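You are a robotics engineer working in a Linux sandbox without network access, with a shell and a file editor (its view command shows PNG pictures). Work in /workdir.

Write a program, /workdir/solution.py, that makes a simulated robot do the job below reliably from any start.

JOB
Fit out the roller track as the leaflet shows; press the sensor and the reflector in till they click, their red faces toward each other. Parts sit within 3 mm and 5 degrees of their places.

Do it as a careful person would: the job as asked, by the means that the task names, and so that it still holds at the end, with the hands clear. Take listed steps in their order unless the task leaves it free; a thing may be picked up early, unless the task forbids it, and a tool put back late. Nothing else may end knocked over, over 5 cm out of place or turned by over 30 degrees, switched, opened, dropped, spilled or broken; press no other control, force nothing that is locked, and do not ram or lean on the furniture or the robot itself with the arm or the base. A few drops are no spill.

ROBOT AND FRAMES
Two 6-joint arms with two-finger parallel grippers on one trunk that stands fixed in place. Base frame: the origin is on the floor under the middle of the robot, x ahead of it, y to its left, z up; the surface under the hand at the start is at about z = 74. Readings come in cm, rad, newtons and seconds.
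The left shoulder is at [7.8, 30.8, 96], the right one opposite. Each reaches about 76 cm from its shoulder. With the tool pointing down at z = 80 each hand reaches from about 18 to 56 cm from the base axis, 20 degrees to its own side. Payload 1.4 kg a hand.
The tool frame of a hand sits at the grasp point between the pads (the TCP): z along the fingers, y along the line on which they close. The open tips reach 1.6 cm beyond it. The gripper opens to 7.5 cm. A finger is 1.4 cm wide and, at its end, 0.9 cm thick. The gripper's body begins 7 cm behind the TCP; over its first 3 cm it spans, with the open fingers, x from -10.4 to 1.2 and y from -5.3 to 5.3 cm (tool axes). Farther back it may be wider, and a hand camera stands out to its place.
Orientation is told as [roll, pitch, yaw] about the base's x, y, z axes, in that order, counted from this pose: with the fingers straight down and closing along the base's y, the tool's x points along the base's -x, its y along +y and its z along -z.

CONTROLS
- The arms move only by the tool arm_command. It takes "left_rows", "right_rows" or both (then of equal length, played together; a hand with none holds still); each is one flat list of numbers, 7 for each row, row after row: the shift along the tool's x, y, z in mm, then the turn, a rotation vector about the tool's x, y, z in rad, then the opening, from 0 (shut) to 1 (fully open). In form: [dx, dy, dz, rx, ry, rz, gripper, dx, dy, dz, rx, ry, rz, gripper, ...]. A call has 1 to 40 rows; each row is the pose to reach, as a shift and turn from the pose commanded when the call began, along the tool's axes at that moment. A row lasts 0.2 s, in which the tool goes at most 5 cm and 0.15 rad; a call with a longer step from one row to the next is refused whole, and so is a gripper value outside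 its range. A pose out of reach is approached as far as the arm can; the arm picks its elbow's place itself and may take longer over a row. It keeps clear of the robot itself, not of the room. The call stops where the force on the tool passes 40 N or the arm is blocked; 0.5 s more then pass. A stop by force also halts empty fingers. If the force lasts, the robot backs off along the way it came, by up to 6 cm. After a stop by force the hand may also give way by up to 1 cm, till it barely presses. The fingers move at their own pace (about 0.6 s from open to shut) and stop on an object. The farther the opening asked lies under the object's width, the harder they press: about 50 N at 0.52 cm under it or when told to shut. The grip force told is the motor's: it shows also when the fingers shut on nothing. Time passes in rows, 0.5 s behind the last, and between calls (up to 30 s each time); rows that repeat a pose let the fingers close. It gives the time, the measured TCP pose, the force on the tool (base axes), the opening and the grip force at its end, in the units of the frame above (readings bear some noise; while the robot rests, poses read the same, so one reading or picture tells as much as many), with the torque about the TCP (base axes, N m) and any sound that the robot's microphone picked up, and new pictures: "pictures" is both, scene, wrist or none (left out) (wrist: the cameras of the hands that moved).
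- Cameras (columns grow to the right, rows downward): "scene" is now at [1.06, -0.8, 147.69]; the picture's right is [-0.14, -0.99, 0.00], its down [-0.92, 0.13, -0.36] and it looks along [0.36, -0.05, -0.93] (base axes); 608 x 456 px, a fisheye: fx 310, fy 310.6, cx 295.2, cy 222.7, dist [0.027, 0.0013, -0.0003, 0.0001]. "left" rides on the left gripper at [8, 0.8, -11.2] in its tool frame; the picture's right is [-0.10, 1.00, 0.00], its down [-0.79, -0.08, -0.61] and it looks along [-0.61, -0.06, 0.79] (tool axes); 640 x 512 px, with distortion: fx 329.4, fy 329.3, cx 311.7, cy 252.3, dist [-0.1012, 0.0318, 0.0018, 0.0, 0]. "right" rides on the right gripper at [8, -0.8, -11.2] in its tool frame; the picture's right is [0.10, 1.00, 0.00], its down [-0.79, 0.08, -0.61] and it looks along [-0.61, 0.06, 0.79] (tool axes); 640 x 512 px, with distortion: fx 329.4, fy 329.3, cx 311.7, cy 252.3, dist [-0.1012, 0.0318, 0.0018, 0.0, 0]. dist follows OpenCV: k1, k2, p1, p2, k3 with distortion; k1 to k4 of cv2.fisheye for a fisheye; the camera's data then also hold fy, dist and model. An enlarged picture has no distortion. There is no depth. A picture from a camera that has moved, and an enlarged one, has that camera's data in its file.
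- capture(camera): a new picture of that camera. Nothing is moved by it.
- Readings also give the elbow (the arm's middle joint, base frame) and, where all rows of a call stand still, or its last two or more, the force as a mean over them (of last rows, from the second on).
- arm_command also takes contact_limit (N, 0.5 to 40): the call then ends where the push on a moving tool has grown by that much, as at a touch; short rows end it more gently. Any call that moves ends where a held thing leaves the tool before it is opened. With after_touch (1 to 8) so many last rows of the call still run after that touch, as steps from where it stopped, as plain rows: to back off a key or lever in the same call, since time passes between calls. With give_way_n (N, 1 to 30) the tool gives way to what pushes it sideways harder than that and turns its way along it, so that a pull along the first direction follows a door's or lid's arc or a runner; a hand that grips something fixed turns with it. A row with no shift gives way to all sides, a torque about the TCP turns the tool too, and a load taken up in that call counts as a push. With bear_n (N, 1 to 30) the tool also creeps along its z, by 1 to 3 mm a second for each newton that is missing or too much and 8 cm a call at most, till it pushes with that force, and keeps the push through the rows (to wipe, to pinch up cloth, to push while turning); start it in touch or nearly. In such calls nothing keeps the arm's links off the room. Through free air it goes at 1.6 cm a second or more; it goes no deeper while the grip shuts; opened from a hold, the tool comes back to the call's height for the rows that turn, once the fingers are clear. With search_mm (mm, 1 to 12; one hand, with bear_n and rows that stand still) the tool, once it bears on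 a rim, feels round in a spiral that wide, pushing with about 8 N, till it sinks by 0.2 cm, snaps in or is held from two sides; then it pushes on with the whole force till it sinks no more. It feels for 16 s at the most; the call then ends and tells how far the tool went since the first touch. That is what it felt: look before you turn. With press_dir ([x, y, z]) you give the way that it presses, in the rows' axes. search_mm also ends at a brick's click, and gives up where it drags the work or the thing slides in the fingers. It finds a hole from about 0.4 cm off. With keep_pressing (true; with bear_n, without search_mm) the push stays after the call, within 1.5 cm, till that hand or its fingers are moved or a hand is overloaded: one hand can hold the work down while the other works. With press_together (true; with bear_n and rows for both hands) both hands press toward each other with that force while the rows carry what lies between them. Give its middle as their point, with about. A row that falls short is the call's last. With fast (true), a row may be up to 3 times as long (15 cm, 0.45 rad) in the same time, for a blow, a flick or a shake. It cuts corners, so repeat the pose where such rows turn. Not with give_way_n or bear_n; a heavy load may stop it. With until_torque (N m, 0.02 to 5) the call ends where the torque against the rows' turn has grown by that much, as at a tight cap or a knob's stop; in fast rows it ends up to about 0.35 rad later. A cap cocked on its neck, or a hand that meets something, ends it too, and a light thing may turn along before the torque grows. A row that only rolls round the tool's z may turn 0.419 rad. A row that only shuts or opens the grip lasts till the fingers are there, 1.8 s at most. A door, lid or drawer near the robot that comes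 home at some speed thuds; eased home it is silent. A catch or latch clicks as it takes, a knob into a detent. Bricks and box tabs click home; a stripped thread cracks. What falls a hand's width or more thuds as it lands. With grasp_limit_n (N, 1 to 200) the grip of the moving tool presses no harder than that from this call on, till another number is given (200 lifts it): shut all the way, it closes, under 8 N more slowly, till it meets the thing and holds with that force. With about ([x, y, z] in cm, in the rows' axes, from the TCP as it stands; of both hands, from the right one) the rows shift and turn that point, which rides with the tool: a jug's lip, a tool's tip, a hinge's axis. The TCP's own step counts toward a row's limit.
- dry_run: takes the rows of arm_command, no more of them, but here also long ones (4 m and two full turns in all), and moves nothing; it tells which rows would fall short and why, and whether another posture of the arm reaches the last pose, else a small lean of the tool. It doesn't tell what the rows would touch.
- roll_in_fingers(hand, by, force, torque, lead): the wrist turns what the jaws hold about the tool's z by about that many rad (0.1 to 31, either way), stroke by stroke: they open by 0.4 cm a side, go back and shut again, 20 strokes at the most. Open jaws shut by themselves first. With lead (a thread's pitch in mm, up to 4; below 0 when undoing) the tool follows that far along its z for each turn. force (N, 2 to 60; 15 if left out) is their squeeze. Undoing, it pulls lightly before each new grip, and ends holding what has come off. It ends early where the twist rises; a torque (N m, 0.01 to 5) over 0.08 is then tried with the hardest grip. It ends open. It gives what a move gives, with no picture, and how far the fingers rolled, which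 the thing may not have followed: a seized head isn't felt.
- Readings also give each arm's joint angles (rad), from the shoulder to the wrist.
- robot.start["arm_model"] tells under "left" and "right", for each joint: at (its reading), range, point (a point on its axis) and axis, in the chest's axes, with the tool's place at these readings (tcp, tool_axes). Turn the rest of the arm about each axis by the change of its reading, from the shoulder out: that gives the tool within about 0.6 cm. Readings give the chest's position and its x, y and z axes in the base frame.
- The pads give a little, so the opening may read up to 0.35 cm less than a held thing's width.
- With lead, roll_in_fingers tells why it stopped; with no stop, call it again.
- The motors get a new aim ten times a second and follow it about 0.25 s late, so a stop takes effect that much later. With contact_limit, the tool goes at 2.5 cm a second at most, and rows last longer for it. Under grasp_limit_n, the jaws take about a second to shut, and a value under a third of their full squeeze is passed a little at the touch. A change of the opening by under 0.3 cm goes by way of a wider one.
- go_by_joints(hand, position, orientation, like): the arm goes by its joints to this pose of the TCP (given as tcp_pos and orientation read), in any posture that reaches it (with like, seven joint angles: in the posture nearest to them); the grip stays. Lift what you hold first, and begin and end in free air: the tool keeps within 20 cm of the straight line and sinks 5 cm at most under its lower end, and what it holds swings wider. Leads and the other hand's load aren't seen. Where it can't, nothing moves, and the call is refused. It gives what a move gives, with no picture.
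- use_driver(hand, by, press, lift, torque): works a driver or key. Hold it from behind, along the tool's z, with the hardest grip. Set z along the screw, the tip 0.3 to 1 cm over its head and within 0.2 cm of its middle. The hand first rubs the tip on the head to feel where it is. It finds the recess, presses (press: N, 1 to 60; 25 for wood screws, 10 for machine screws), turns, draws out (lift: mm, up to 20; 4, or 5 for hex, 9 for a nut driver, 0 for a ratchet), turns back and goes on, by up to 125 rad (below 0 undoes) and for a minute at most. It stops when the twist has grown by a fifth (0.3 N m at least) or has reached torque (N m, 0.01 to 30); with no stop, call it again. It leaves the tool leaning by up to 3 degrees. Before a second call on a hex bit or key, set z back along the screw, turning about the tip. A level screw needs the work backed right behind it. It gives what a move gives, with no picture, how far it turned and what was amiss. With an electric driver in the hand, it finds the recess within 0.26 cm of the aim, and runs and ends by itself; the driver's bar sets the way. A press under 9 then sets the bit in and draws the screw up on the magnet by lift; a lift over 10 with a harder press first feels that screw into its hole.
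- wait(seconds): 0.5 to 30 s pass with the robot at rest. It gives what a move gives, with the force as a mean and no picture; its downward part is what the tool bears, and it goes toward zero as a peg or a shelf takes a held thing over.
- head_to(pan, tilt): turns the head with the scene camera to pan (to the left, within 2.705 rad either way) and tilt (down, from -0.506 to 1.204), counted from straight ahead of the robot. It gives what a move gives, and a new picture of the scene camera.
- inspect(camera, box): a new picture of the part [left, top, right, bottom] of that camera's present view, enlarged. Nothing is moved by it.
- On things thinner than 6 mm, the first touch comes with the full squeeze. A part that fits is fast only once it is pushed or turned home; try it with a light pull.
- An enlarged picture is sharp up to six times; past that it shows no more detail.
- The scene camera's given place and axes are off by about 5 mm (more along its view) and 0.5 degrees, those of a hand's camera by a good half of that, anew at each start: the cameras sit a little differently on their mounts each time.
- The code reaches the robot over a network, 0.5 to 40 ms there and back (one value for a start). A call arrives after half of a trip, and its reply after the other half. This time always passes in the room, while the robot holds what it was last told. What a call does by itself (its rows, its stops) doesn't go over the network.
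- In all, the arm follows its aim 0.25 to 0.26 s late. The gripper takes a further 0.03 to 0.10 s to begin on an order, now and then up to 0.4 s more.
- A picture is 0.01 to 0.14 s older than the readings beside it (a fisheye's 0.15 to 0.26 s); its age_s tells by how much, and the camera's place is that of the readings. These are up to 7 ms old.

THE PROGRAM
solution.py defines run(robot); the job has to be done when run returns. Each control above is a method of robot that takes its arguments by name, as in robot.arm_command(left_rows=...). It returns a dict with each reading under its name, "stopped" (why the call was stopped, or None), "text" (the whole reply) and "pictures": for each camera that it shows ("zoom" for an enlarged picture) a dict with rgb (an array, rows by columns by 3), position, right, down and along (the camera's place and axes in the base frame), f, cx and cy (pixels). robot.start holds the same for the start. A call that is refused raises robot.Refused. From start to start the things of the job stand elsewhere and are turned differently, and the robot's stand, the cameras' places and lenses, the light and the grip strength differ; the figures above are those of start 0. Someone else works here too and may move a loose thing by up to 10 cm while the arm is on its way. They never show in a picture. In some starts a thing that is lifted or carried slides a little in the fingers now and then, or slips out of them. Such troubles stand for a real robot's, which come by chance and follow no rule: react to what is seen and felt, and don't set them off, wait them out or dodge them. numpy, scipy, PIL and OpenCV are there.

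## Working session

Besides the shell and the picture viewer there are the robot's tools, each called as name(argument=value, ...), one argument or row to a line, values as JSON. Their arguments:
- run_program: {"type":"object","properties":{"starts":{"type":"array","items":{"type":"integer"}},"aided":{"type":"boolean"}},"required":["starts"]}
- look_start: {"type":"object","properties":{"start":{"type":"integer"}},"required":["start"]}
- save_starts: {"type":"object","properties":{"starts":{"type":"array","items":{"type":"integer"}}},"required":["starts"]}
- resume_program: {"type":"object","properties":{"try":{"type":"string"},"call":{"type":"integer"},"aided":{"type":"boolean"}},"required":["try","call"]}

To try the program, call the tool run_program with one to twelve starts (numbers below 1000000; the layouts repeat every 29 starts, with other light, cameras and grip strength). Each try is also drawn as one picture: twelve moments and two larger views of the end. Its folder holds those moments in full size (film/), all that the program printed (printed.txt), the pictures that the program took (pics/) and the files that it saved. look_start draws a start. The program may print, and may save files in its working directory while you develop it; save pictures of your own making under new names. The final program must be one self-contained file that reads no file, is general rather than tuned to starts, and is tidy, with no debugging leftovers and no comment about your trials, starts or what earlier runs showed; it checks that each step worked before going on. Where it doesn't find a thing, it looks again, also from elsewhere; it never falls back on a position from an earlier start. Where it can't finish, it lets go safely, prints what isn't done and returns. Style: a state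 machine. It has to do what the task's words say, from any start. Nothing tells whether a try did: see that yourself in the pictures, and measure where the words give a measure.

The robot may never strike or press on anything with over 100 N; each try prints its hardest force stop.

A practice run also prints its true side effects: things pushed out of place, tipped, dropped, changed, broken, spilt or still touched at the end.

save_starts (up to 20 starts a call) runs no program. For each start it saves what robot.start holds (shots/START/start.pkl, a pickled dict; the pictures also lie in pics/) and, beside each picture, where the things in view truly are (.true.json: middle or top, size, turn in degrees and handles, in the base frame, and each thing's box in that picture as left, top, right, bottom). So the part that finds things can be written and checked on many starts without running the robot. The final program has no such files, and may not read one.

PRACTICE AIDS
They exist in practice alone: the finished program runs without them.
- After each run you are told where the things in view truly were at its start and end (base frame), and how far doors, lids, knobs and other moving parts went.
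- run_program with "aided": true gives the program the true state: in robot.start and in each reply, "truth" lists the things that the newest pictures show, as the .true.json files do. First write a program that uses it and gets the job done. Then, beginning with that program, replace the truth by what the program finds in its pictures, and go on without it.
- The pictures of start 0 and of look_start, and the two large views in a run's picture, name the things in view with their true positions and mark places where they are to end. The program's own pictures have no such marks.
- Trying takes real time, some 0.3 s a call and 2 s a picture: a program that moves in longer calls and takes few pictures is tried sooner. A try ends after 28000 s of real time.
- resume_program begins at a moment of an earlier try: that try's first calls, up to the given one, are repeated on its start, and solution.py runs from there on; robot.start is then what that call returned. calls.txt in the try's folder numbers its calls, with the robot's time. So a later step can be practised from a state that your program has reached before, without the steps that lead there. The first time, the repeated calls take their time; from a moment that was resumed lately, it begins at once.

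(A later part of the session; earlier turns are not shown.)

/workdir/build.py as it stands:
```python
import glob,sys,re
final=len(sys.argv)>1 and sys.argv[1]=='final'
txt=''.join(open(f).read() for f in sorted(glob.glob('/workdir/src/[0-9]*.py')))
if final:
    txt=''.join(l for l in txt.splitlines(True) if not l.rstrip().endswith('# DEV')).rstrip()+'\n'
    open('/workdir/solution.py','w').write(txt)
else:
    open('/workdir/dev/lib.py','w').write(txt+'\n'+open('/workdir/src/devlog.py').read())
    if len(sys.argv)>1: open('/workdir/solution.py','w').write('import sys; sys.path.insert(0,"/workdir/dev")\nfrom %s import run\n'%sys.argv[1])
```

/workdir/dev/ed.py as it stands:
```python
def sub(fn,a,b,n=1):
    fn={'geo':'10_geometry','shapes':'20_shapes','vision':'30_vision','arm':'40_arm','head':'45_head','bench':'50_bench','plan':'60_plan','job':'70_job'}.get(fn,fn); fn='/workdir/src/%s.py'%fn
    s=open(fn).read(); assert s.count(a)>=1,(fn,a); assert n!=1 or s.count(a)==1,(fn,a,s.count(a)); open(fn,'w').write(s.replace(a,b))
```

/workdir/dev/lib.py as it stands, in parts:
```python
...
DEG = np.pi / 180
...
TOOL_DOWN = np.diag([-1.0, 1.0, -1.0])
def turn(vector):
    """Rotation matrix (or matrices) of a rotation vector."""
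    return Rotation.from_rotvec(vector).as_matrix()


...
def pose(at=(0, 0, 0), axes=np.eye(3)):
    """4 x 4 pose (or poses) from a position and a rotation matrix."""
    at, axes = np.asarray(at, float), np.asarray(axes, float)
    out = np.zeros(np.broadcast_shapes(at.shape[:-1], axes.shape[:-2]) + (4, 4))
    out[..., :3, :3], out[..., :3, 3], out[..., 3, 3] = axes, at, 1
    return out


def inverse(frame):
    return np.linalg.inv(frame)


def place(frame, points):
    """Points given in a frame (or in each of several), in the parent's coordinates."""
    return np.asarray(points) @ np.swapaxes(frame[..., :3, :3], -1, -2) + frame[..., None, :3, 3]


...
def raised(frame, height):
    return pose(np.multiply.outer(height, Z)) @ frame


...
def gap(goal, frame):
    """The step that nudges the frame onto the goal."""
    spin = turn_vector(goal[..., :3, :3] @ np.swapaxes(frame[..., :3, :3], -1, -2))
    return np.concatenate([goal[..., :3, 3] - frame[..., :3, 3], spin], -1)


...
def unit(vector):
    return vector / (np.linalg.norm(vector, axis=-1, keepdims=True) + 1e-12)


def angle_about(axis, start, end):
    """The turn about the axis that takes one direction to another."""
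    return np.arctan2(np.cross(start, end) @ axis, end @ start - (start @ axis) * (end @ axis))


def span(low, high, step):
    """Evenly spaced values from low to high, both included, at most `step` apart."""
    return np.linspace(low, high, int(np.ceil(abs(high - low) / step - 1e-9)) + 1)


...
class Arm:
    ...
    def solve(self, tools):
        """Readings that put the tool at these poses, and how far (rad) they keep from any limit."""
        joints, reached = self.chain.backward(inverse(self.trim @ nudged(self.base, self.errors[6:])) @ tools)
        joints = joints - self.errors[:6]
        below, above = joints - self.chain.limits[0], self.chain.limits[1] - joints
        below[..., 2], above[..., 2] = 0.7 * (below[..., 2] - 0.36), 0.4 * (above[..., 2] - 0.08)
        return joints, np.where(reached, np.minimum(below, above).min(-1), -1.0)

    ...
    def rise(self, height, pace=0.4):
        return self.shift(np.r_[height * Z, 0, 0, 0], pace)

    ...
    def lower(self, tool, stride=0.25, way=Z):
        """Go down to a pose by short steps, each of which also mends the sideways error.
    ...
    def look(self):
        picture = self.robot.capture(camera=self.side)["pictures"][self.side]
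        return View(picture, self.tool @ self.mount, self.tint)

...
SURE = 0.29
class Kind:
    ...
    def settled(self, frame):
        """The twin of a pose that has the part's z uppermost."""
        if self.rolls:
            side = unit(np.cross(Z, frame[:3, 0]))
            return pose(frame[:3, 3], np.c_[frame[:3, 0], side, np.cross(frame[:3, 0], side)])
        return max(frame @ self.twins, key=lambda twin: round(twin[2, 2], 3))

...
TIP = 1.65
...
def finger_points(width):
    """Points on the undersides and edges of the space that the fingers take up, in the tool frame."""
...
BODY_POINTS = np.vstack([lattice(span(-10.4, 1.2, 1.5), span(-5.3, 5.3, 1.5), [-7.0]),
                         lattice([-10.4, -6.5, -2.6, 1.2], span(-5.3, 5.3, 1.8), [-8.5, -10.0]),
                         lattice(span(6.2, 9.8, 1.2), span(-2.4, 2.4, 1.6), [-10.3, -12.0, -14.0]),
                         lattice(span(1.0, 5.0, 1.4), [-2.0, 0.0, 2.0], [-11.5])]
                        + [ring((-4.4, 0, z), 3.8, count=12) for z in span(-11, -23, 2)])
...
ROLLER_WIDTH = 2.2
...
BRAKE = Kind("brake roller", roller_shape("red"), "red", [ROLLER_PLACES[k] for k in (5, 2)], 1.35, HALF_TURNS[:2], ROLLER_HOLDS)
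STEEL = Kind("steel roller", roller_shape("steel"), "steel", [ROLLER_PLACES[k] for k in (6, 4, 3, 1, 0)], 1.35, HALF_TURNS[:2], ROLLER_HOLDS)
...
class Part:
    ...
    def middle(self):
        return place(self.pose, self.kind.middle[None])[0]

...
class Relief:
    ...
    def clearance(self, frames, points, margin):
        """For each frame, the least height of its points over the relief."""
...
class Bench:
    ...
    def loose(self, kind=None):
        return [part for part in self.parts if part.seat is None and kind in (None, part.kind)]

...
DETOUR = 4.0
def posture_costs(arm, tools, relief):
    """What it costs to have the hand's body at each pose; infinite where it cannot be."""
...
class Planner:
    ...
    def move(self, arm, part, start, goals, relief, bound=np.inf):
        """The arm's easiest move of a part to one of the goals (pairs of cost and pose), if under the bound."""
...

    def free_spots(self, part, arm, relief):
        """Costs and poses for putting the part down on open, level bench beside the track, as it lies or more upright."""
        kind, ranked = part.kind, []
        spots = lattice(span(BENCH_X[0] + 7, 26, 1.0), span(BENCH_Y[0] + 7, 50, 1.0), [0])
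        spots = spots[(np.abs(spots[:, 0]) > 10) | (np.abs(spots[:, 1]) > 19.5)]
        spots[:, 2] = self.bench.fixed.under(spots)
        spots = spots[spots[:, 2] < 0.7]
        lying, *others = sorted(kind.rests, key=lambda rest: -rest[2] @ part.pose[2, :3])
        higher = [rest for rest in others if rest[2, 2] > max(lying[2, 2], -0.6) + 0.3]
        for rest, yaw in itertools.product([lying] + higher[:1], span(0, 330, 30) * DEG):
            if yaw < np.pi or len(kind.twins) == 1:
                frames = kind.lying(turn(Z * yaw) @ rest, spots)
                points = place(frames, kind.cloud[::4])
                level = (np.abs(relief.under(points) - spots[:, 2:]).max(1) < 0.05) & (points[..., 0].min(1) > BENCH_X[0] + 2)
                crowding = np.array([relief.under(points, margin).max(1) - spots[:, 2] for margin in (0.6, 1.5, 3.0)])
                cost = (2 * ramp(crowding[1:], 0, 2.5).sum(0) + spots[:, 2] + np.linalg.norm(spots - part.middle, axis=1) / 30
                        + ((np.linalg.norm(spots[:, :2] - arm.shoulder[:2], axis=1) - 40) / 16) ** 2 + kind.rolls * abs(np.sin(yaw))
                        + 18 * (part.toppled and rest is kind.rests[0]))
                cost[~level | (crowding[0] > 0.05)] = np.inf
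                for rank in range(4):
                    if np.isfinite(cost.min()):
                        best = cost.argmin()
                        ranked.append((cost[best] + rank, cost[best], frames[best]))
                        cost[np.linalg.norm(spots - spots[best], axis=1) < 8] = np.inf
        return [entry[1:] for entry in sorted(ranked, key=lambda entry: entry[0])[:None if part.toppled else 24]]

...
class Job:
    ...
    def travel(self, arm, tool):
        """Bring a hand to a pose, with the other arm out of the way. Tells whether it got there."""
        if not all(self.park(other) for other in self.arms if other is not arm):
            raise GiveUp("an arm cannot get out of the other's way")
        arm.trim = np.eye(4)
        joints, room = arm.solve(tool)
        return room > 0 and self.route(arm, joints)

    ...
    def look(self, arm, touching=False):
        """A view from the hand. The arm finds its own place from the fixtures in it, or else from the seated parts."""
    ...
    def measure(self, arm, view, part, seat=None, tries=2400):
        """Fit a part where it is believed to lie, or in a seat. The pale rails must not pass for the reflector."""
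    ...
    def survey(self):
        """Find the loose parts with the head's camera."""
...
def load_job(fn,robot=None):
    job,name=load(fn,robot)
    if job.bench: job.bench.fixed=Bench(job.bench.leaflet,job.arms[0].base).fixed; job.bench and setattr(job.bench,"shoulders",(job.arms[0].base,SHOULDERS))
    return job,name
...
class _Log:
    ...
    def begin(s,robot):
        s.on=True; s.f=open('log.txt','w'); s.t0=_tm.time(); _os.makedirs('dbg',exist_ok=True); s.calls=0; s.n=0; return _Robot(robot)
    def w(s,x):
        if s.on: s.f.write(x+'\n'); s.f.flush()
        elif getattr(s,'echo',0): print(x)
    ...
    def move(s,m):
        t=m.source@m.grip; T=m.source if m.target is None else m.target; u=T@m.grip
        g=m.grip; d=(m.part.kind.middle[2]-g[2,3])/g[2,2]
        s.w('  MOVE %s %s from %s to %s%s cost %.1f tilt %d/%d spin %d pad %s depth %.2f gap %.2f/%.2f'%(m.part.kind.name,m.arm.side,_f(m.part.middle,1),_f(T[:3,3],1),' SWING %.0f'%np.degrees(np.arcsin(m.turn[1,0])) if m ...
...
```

```bash
cd /workdir/dev; python - <<'E'
from ed import sub
sub('plan','''    def free_spots(self''','''    def drag(self, part):
        """The shut fingertips bear on a roller that is too far off to be gripped, and draw it nearer."""
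        relief, fingers, moves = self.bench.relief(part), finger_points(0.0), []
        for arm in self.arms:
            stroke = 7 * unit((arm.shoulder - part.middle) * (1, 1, 0))
            heading = turn(Z * angle_about(Z, -X, stroke))
            axes = np.array([heading @ turn(-Y * lean) @ turn(Z * roll) @ TOOL_DOWN for lean in span(40, 64, 3) * DEG for roll in (-np.pi / 2, np.pi / 2)])
            spots = np.arange(-3.0, 3.1)
            tops = place(part.pose, np.outer(spots, X) + ROLLER_WIDTH / 2 * Z)
            edges = np.outer(-0.88 * np.sign(axes[:, 2, 1]), Y) + TIP * Z
            tools = (pose(tops[:, None], axes) @ pose(-edges)).reshape(-1, 4, 4)
            costs = 3 * DETOUR + posture_costs(arm, tools, relief)
            for shift in np.outer(span(0, 1, 0.2), stroke) - 0.4 * Z:
                costs[relief.clearance(pose(shift) @ tools, np.vstack([fingers, BODY_POINTS]), 0.5) < 0.2] = np.inf
            moves.append((costs.min(), arm, tools[costs.argmin()], stroke))
        return min(moves, key=lambda move: move[0])

    def free_spots(self''')
E
cd ..; python build.py go; cd dev; python - <<'E'
from tk import *
job,_=load_job(glob.glob('/workdir/runs/038_start15/dbg/s0089_choose.pkl')[0]); B=job.bench; P=job.planner
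for p in B.loose():
    if p.middle[0]>15 and p.kind.rolls: c,a,t,s=P.drag(p); print(c,a.side,s,'\n',t,a.solve(t))
E
cat > exp.py <<'E'
import lib,traceback,glob
from lib import *
def run(robot):
    L=lib.LOG; robot=L.begin(robot); cv2.setNumThreads(1)
    try:
        job,name=load_job(glob.glob('/workdir/runs/038_start15/dbg/s0089_choose.pkl')[0],robot); L.calls=89
        for kind in (BRAKE,STEEL):
            part=max(job.bench.loose(kind),key=lambda p:p.middle[0])
            c,arm,tool,stroke=job.planner.drag(part); rel=inverse(part.pose)@tool
            arm.opening=0
            print(job.travel(arm,raised(tool,3.)))
            v=job.look(arm); f=job.measure(arm,v,part); print(f.merit,v.anchored,part.middle,f.pose[:3,3])
            if f.merit>SURE: tool=kind.settled(f.pose)@rel
            arm.lower(raised(tool,1.0),.5); arm.lower(raised(tool,-.6),.25); print(gap(tool,arm.tool))
            job.look(arm,True)
            for k in range(4):
                arm.shift(np.r_[stroke/4,0,0,0],.3); v=job.look(arm,True); job.measure(arm,v,part)
            arm.rise(4.)
        job.survey()
    except Exception: L.w(traceback.format_exc()); print(traceback.format_exc()[-600:])
E
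cd ..; python build.py exp
```

```text
12.0 left [-7.   -0.04  0.  ] 
 [[ 0.01 -0.62  0.79 23.53]
 [-1.   -0.    0.   27.76]
 [-0.   -0.79 -0.62  3.92]
 [ 0.    0.    0.    1.  ]] (array([-0.1 ,  1.29,  0.97,  0.03,  1.51,  1.51]), array(0.4))
12.0 left [-6.87 -1.32  0.  ] 
 [[-0.19  0.56  0.8  22.61]
 [ 0.98  0.11  0.15 38.94]
 [-0.    0.82 -0.57  3.89]
 [ 0.    0.    0.    1.  ]] (array([-0.1 ,  1.29,  1.02, -0.07,  1.66, -1.52]), array(0.44))
```

resume_program(
  try="038_start15",
  call=89,
)

```text
start 15: the program ran to its end; ended at 295 s after 68 calls; force stops 0; side effects: none; picture: runs/040_start15/film.png
truly, at the start (base frame, cm): steel roller middle [38.0, 5.5, 75.1], turned 28.0 degrees; steel roller middle [43.8, 27.9, 75.7], turned -3.0 degrees; brake roller middle [70.2, 31.3, 75.1], turned 15.0 degrees; steel roller middle [45.5, 39.4, 75.7], turned -90.0 degrees; steel roller middle [74.2, 42.7, 75.1], turned 82.0 degrees; brake roller middle [50.5, 50.2, 75.1], turned 98.0 degrees; steel roller middle [51.6, 26.5, 75.6], turned 2.0 degrees; side guide middle [51.0, -22.3, 74.9], turned 0.0 degrees; side guide middle [56.7, -27.0, 74.9], turned -6.0 degrees; end stop middle [59.7, -34.8, 77.6], turned -90.0 degrees; light sensor middle [39.8, -41.2, 76.1], turned 165.0 degrees; reflector middle [70.2, -40.6, 76.4], turned 76.0 degrees; solenoid valve middle [23.5, -60.0, 76.3], turned -90.0 degrees; blanking block middle [33.5, -60.0, 75.7], turned -90.0 degrees; solenoid valve middle [23.5, -68.0, 76.3], turned -90.0 degrees; solenoid valve middle [33.5, -68.0, 76.3], turned -90.0 degrees
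truly, at the end (base frame, cm): steel roller middle [38.0, 5.5, 75.1], turned 28.0 degrees; steel roller middle [43.8, 27.9, 75.7], turned -3.0 degrees; brake roller middle [76.4, 29.8, 75.1], turned -119.0 degrees; steel roller middle [45.5, 39.4, 75.7], turned -90.0 degrees; steel roller middle [68.3, 42.0, 75.1], turned 82.0 degrees; brake roller middle [49.7, -3.1, 78.5], turned 90.0 degrees; steel roller middle [51.6, 26.5, 75.6], turned 2.0 degrees; side guide middle [51.0, -22.3, 74.9], turned 0.0 degrees; side guide middle [56.7, -27.0, 74.9], turned -6.0 degrees; end stop middle [59.7, -34.8, 77.6], turned -90.0 degrees; light sensor middle [39.8, -41.2, 76.1], turned 165.0 degrees; reflector middle [70.2, -40.6, 76.4], turned 76.0 degrees; solenoid valve middle [23.5, -60.0, 76.3], turned -90.0 degrees; solenoid valve middle [23.5, -68.0, 76.3], turned -90.0 degrees; blanking block middle [33.5, -60.0, 75.7], turned -90.0 degrees; solenoid valve middle [33.5, -68.0, 76.3], turned -90.0 degrees
True
0.6752129753141508 False [26.89125954 26.27487215  1.10885096] [27.13984562 26.10128904  1.24034642]
[-0.13974107  0.04868755 -0.02483427 -0.00218813  0.00565866  0.00154598]
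True
0.6391698074524349 False [24.42428662 38.96964102  1.11780228] [24.67105723 39.13567831  1.32666161]
[-0.02888193 -0.04713798  0.0611061  -0.00119504  0.00607263  0.00070305]
```

```bash
cd /workdir; ls; ls runs | tail -20; cat dev/cfg.json
```

```text
build.py
dev
pics
runs
shots
solution.py
src
start0
tools
037_start16
037_start17
037_start18
037_start19
037_start20
037_start21
037_start22
037_start23
037_start24
037_start25
037_start26
038_start15
038_start18
038_start27
038_start28
039_start18
039_start27
039_start47
039_start56
040_start15
{}
```

```bash
cd /workdir; cat src/60_plan.py
```

```text
# ---------------------------------------------------------------------------------- planning

# How far each finger stands off a part, the margins asked beside and under it, and the cost.
# The first is a last resort for picking up: a finger may graze what is next to the part.
ROOMS = ((0.1, 0.0, -0.2, 20.0), (0.12, 0.1, 0.0, 9.0), (0.25, 0.2, 0.17, 3.0), (0.5, 0.2, 0.17, 1.5), (0.8, 0.3, 0.17, 0.3), (1.3, 0.5, 0.17, 0.0))
DETOUR = 4.0


def posture_costs(arm, tools, relief):
    """What it costs to have the hand's body at each pose; infinite where it cannot be."""
    costs = np.full(len(tools), np.inf)
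    live = np.linalg.norm(tools[:, :2, 3] - arm.shoulder[:2], axis=1) < 75
    live[live] = relief.clearance(tools[live], BODY_POINTS, 0.5) > 0.3
    if live.any():
        room = np.minimum(arm.solve(tools[live])[1], arm.solve(raised(tools[live], 3.0))[1])
        crowding = sum(ramp(relief.clearance(tools[live], BODY_POINTS, margin), margin + 0.5, 0) for margin in (1.0, 2.0))
        eyes = (raised(tools[live], 3.0) @ arm.mount)[:, None, :3, 3]
        rays = eyes + (tools[live, None, :3, 3] - eyes) * span(0.1, 0.6, 0.1)[:, None]
        blind = (relief.under(rays, 2.0) > np.maximum(rays[..., 2], 10)).any(1)
        costs[live] = np.where(room > 0.02, 5 * ramp(room, 0.4, 0.03) ** 2 + 1.5 * crowding + 12 * blind, np.inf)
    return costs


def grip_costs(arm, tools, widths, relief, weight=1.0, rooms=ROOMS):
    """What it costs to have the fingers round a part at each pose, and how far they may stand off."""
    costs, gaps = np.full(len(tools), np.inf), np.zeros(len(tools))
    for width in np.unique(widths):
        free = (widths == width) & (tools[:, 2, 2] < -0.4)
        for room, beside, under, cost in rooms:
            free[free] = relief.clearance(tools[free], finger_points(width + 2 * room), beside) > under
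            costs[free], gaps[free] = weight * cost, room
        free, fins = (widths == width) & (gaps > 0), finger_points(width + 1.0)
        costs[free] += 1.5 * (relief.clearance(tools[free], fins[fins[:, 2] < 0], 0.5) < 0.4)
        costs[free] += 1.8 * ramp(relief.clearance(tools[free], fins, 0.5), 0.4, 0.1)
    costs[gaps > 0] += posture_costs(arm, tools[gaps > 0], relief)
    return costs, gaps


class Move:
    """One arm takes a part from `source` to `target`; these are poses of the part.

    `grip` is the tool's pose in the part's frame, `seat` the place in the track, if it goes to one.
    `entry` is how deep it goes into a seat or a berth. A move without a target only closes the fingers on the part.
    """

    def __init__(self, arm, part, cost, start, pick, gap, target=None, release_gap=0.0, goal=None):
        self.arm, self.part, self.cost, kind = arm, part, cost, part.kind
        self.source, self.grip, self.width = start @ kind.turns[pick[0]], kind.grips[pick[1]], kind.widths[pick[1]]
        self.turn, self.gap, self.target, self.release_gap = inverse(part.pose) @ self.source, gap, target, release_gap
        self.seat = goal if among(goal, kind.places) else None
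        self.entry = kind.entry if among(goal, kind.places + list(kind.berths)) else 0.0
        self.gripped = None

    @property
    def way(self):
        """The side from which the hand comes."""
        return self.source[:3, 2] if self.part.kind.rolls else Z

    def over_source(self, height):
        return pose(self.way * height) @ self.source @ self.grip


def among(frame, frames):
    return any(frame is other for other in frames)


def cheapest(moves):
    return min((move for move in moves if move), key=lambda move: move.cost, default=None)


class Planner:
    """Decides which part goes where next, by which arm and in which grip."""

    def __init__(self, bench, arms):
        self.bench, self.arms, self.failed, self.sights = bench, arms, [], []

    def pick_costs(self, arm, kind, start, picks, relief):
        """What each of these picks costs for a part that lies at `start`, and how far the fingers may stand off."""
        turns, grips = picks.T
        tools = start @ kind.turns[turns] @ kind.grips[grips]
        costs, gaps = grip_costs(arm, tools, kind.widths[grips], relief)
        for tool in self.failed:
            costs += 4 * (np.linalg.norm(gap(tool, tools) * (1, 1, 1, 6, 6, 6), axis=1) < 1.5)
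        return costs + kind.pick_costs[turns, grips], gaps

    def move(self, arm, part, start, goals, relief, bound=np.inf):
        """The arm's easiest move of a part to one of the goals (pairs of cost and pose), if under the bound."""
        kind, best = part.kind, None
        ends = (np.array([frame for _, frame in goals])[:, None] @ kind.twins).reshape(-1, 4, 4)
        extras = np.repeat([cost for cost, _ in goals], len(kind.twins))
        weight = 1.0 if kind.clicks and not among(goals[0][1], kind.places) else 0.4
        for batch in kind.batches:
            turns, grips = batch.T
            if kind.pick_costs[turns[0], grips[0]] + extras.min() >= bound:
                break
            costs, gaps = self.pick_costs(arm, kind, start, batch, relief)
            order = np.argsort(costs)[:np.sum(costs + extras.min() < bound)]
            order = order[np.sort(np.unique(grips[order], return_index=True)[1])][:None if part.toppled else max(16, 600 // len(ends))]
            if len(order):
                tools = (ends[:, None] @ kind.grips[grips[order]]).reshape(-1, 4, 4)
                put_costs, put_gaps = grip_costs(arm, tools, np.tile(kind.widths[grips[order]], len(ends)), relief, weight, ROOMS[1:])
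                totals = put_costs + np.add.outer(extras, costs[order]).ravel()
                if totals.min() < bound:
                    end, pick = divmod(totals.argmin(), len(order))
                    bound, pick = totals.min(), order[pick]
                    best = Move(arm, part, bound, start, batch[pick], gaps[pick], ends[end], put_gaps[totals.argmin()], goals[end // len(kind.twins)][1])
        return best

    def direct(self, parts, places, *ignored):
        """The easiest move of one of the parts to one of the places, the first place preferred."""
        goals, reliefs = list(enumerate(places)), [self.bench.relief(part, *ignored) for part in parts]
        for bound in (8.0, np.inf):
            best = None
            for (part, relief), arm in itertools.product(zip(parts, reliefs), self.arms):
                best = self.move(arm, part, part.pose, goals, relief, best.cost if best else bound) or best
            if best:
                return best
        return None

    def relay(self, parts, places):
        """A seated roller is moved on, to leave its place to one that cannot be brought so far."""
        seated = [other for other in self.bench.parts if other.kind is parts[0].kind and other.seat is not None]
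        for move in sorted(filter(None, (self.direct([other], places) for other in seated)), key=lambda move: move.cost):
            if onward := self.direct(parts, [move.part.seat], move.part):
                move.cost += onward.cost + DETOUR / 2
                return move
        return None

    def grippers(self, part, *ignored):
        """The arms that can grip a part."""
        relief = self.bench.relief(part, *ignored)
        return [arm for arm in self.arms
                if any(np.isfinite(self.pick_costs(arm, part.kind, part.pose, batch, relief)[0]).any() for batch in part.kind.batches)]

    def swing(self, part):
        """The fingers close askew on one end of a roller, and so swing it round to where it can be gripped."""
        kind, relief, itself, moves = part.kind, self.bench.relief(part), Relief([part.thing]), []
        picks = np.vstack(kind.batches)
        grips = kind.turns[picks[:, 0]] @ kind.grips[picks[:, 1]]
        pads = grips[:, 0, 3] - grips[:, 0, 2] * grips[:, 2, 3] / grips[:, 2, 2]
        for end, angle, room in itertools.product((-2.9, 2.9), np.array([-50, -35, -20, 20, 35, 50]) * DEG, (1.3, 2.5)):
            sweep = part.pose @ pose(end * X, turn(np.outer(np.linspace(0, angle, 10), Z))) @ pose(-end * X)
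            if relief.clearance(sweep, kind.cloud, 0).min() > -0.2 and sweep[-1, 0, 3] > BENCH_X[0] + 7:
                clear = np.abs(pads - end) < 0.6
                for obstacles in (itself, relief):
                    clear[clear] = obstacles.clearance(sweep[-1] @ grips[clear], finger_points(ROLLER_WIDTH + 2 * room), 0.2) > 0.17
                for arm in self.arms if clear.any() else ():
                    costs, gaps = self.pick_costs(arm, kind, sweep[-1], picks[clear], relief)
                    costs = np.where(gaps == ROOMS[-1][0], costs + 3 * DETOUR + 6 * abs(angle) + room, np.inf)
                    if np.isfinite(costs.min()):
                        moves.append(Move(arm, part, costs.min(), sweep[-1], picks[clear][costs.argmin()], room))
        return cheapest(moves)

    def drag(self, part):
        """The shut fingertips bear on a roller that is too far off to be gripped, and draw it nearer."""
        relief, fingers, moves = self.bench.relief(part), finger_points(0.0), []
        for arm in self.arms:
            stroke = 7 * unit((arm.shoulder - part.middle) * (1, 1, 0))
            heading = turn(Z * angle_about(Z, -X, stroke))
            axes = np.array([heading @ turn(-Y * lean) @ turn(Z * roll) @ TOOL_DOWN for lean in span(40, 64, 3) * DEG for roll in (-np.pi / 2, np.pi / 2)])
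            spots = np.arange(-3.0, 3.1)
            tops = place(part.pose, np.outer(spots, X) + ROLLER_WIDTH / 2 * Z)
            edges = np.outer(-0.88 * np.sign(axes[:, 2, 1]), Y) + TIP * Z
            tools = (pose(tops[:, None], axes) @ pose(-edges)).reshape(-1, 4, 4)
            costs = 3 * DETOUR + posture_costs(arm, tools, relief)
            for shift in np.outer(span(0, 1, 0.2), stroke) - 0.4 * Z:
                costs[relief.clearance(pose(shift) @ tools, np.vstack([fingers, BODY_POINTS]), 0.5) < 0.2] = np.inf
            moves.append((costs.min(), arm, tools[costs.argmin()], stroke))
        return min(moves, key=lambda move: move[0])

    def free_spots(self, part, arm, relief):
        """Costs and poses for putting the part down on open, level bench beside the track, as it lies or more upright."""
        kind, ranked = part.kind, []
        spots = lattice(span(BENCH_X[0] + 7, 26, 1.0), span(BENCH_Y[0] + 7, 50, 1.0), [0])
        spots = spots[(np.abs(spots[:, 0]) > 10) | (np.abs(spots[:, 1]) > 19.5)]
        spots[:, 2] = self.bench.fixed.under(spots)
        spots = spots[spots[:, 2] < 0.7]
        lying, *others = sorted(kind.rests, key=lambda rest: -rest[2] @ part.pose[2, :3])
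        higher = [rest for rest in others if rest[2, 2] > max(lying[2, 2], -0.6) + 0.3]
        for rest, yaw in itertools.product([lying] + higher[:1], span(0, 330, 30) * DEG):
            if yaw < np.pi or len(kind.twins) == 1:
                frames = kind.lying(turn(Z * yaw) @ rest, spots)
                points = place(frames, kind.cloud[::4])
                level = (np.abs(relief.under(points) - spots[:, 2:]).max(1) < 0.05) & (points[..., 0].min(1) > BENCH_X[0] + 2)
                crowding = np.array([relief.under(points, margin).max(1) - spots[:, 2] for margin in (0.6, 1.5, 3.0)])
                cost = (2 * ramp(crowding[1:], 0, 2.5).sum(0) + spots[:, 2] + np.linalg.norm(spots - part.middle, axis=1) / 30
                        + ((np.linalg.norm(spots[:, :2] - arm.shoulder[:2], axis=1) - 40) / 16) ** 2 + kind.rolls * abs(np.sin(yaw))
                        + 18 * (part.toppled and rest is kind.rests[0]))
                cost[~level | (crowding[0] > 0.05)] = np.inf
                for rank in range(4):
                    if np.isfinite(cost.min()):
                        best = cost.argmin()
                        ranked.append((cost[best] + rank, cost[best], frames[best]))
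                        cost[np.linalg.norm(spots - spots[best], axis=1) < 8] = np.inf
        return [entry[1:] for entry in sorted(ranked, key=lambda entry: entry[0])[:None if part.toppled else 24]]

    def aside(self, part):
        """A move to a berth or a spot on the bench from which the part can be taken on to its place.

        A toppled part is laid so that a leaning hand can stand it up, in its place or in a berth.
        """
        kind, relief, moves = part.kind, self.bench.relief(part), []
        later = Relief([(seat, other.shape.solids) for other in KINDS[2:KINDS.index(kind)] for seat in other.places], relief)
        places = [(0, seat) for seat in self.bench.open_places(kind) or kind.places]
        berths = [(-6.0, berth) for berth in kind.berths
                  if np.linalg.norm(gap(berth, part.pose)[:2]) > 1 and relief.clearance(berth, kind.cloud[kind.cloud[:, 2] > 0.3], 0.6) > 0]
        ends, bound = [places] + [[(DETOUR, berth) for _, berth in berths]] * (part.toppled and len(berths) > 0), 9.0 + 15 * part.toppled
        for arm in self.grippers(part):
            goals = []
            for cost, frame in berths + self.free_spots(part, arm, relief):
                onward = cheapest(self.move(other, part, frame, end, later, bound) for other in self.arms for end in ends)
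                goals.append((cost + DETOUR + (onward.cost if onward else 1.7 * bound), frame))
            moves.append(goals and self.move(arm, part, part.pose, goals, relief))
        return cheapest(moves)

    def unblock(self, part):
        """A move that takes away what keeps the fingers from a part."""
        others = [other for other in self.bench.parts if other is not part and not (other.kind.clicks and other.seat is not None)]
        for other in sorted(others, key=lambda other: np.linalg.norm(other.middle - part.middle) - other.kind.radius)[:3]:
            if self.grippers(part, other) and (move := self.aside(other)):
                return move
        return None

    def next_move(self, kind):
        """The next move toward seating the parts of this kind. The track is cleared first."""
        places = self.bench.open_places(kind)
        inside = sorted((part for part in self.bench.loose() if part.in_track), key=lambda part: part.kind is kind)
        parts = inside or self.bench.loose(kind)
        if len(inside) > 1 or parts[0].kind is not kind:
            move = next(filter(None, map(self.aside, inside)), None)
        else:
            move = self.direct(parts, places)
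            if not move or move.cost > 9:
                move = cheapest([move, kind.rolls and self.relay(parts, places)] + [self.aside(part) for part in ([move.part] if move else parts)])
        if not move or move.cost > 4 * DETOUR:
            move = cheapest([move] + [self.swing(part) for part in ([move.part] if move else parts) if part.kind.rolls and part.seat is None])
        return move or next(filter(None, map(self.unblock, parts)), None)

    def viewpoint(self, point, part=None, facing=np.zeros(3)):
        """An arm and a pose from which its camera sees a point: from above, from a new side and, if given, along a line."""
        relief, screen, options = self.bench.relief(), self.bench.relief(part), []
        earlier = np.reshape([sight for target, sight in self.sights if np.linalg.norm(target - point) < 2], (-1, 3))
        for arm in self.arms:
            heading = turn(Z * np.arctan2(*(point - arm.shoulder)[1::-1]))
            axes = [heading @ turn(-Y * lean) @ turn(Z * yaw) @ TOOL_DOWN for lean in span(-10, 40, 10) * DEG for yaw in span(-105, 105, 15) * DEG]
            tools = np.vstack([pose(point, axes) @ pose((ahead, 0, -12)) for ahead in (-2, 3, 8)])
            sights = unit((tools @ arm.mount)[:, :3, 3] - point)
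            costs = posture_costs(arm, tools, relief) - 12 * sights[:, 2] - 12 * np.abs(sights @ facing)
            rays = point + sights[:, None] * span(1.2, 14, 0.25)[:, None]
            costs += sum(5 * (screen.under(rays, margin) > rays[..., 2]).any(1) for margin in (0.1, 0.6))
            costs += 4 * ramp(sights @ earlier.T, 0.9, 1).sum(1)
            costs[relief.clearance(tools, finger_points(FULL_OPENING), 2.0) < 2.5] = np.inf
            options.append((costs.min(), arm, tools[costs.argmin()], sights[costs.argmin()]))
        cost, arm, tool, sight = min(options, key=lambda option: option[0])
        self.sights.append((point, sight))
        return (arm, tool) if np.isfinite(cost) else (None, None)


def escape(arm, joints, points, relief):
    """Postures that lead from this one up into free air, and their clearances.

    After the first bit, the way bends aside from what is tall and from the edge of the arm's reach.
    """
    steps = np.vstack([[1.5 * Z]] + [ring(rise * Z, radius, count=8) for rise in (1.5, 0) for radius in (0.8, 1.8)])
    postures, clearances = [joints], [relief.clearance(arm.tool_at(joints), points, 2.0)]
    while clearances[-1] < 14 and len(postures) < 18:
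        tools = pose(steps) @ arm.tool_at(postures[-1])
        tried, room = arm.solve(tools)
        touch, near, wide = (np.minimum(relief.clearance(tools, points, margin), 14) for margin in (0.3, 1.0, 2.0))
        merit = touch + near + wide - np.linalg.norm(steps[:, :2], axis=1) * (1.5 + 3 * (touch[0] < 2))
        merit[(room < 0.02) | (touch < min(touch[0], 0.3))] = -np.inf
        if np.isinf(merit.max()):
            break
        postures.append(tried[merit.argmax()])
        clearances.append(wide[merit.argmax()])
    return postures, np.array(clearances)


def crossings(arm, start, end):
    """Ways from one posture to another: direct, drawn in toward the shoulder, and with the arm folded."""
    direct = np.linspace(start, end, 7)
    yield list(direct)
    for pull, picks in itertools.product((3, 6, 10, 14, 19), ([0, 1, 2, 3, 4, 5, 6], [0, 0, 2, 3, 4, 6, 6])):
        tools = arm.tool_at(direct[picks])
        inward = unit((arm.shoulder - tools[:, :3, 3]) * (1, 1, 0)) * np.array([0, 0.9, 1, 1, 1, 0.9, 0])[:, None]
        postures, room = arm.solve(pose(pull * inward) @ tools)
        if room[1:-1].min() > 0.02:
            yield list(postures)
    for folded in (0.5, 1):
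        middle = direct[3].copy()
        middle[1:5] += folded * (arm.PARKED - middle)[1:5]
        yield [start, middle, end]


def plan_route(arm, goal, relief, load):
    """Legs (lists of postures) from here to the goal: up, across and down. None if there is no way.

    A load is kept low and over the bench.
    """
    points = np.vstack([finger_points(round(max(arm.opening, arm.reading("width")), 1))[::2], BODY_POINTS, load])
    routes, escapes = [], [escape(arm, joints, points, relief) for joints in (arm.aim, goal)]
    for margin, heights in ((2.0, (2.5, 4.5, 7.0, 10.5)), (2.0, (13.5,)), (1.0, (4.5, 7.0, 10.5, 13.5))):
        for height in heights:
            up, down = (postures[:1 + np.argmax(np.minimum(clearances, height))] for postures, clearances in escapes)
            for across in crossings(arm, up[-1], down[-1]):
                tools = arm.tool_at(subdivided(across, 42 // (len(across) - 1)))
                if relief.clearance(tools, points, margin).min() > 0.9 * margin:
                    cost = tools[:, 2, 3].mean() + len(load[:1]) * 10 * ramp(tools[:, 0, 3], BENCH_X[0] + 8, BENCH_X[0]).max()
                    routes.append((cost, [leg for leg in (up, across, down[::-1]) if len(leg) > 1]))
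                    break
        if routes:
            return min(routes, key=lambda route: route[0])[1]
    return None
```

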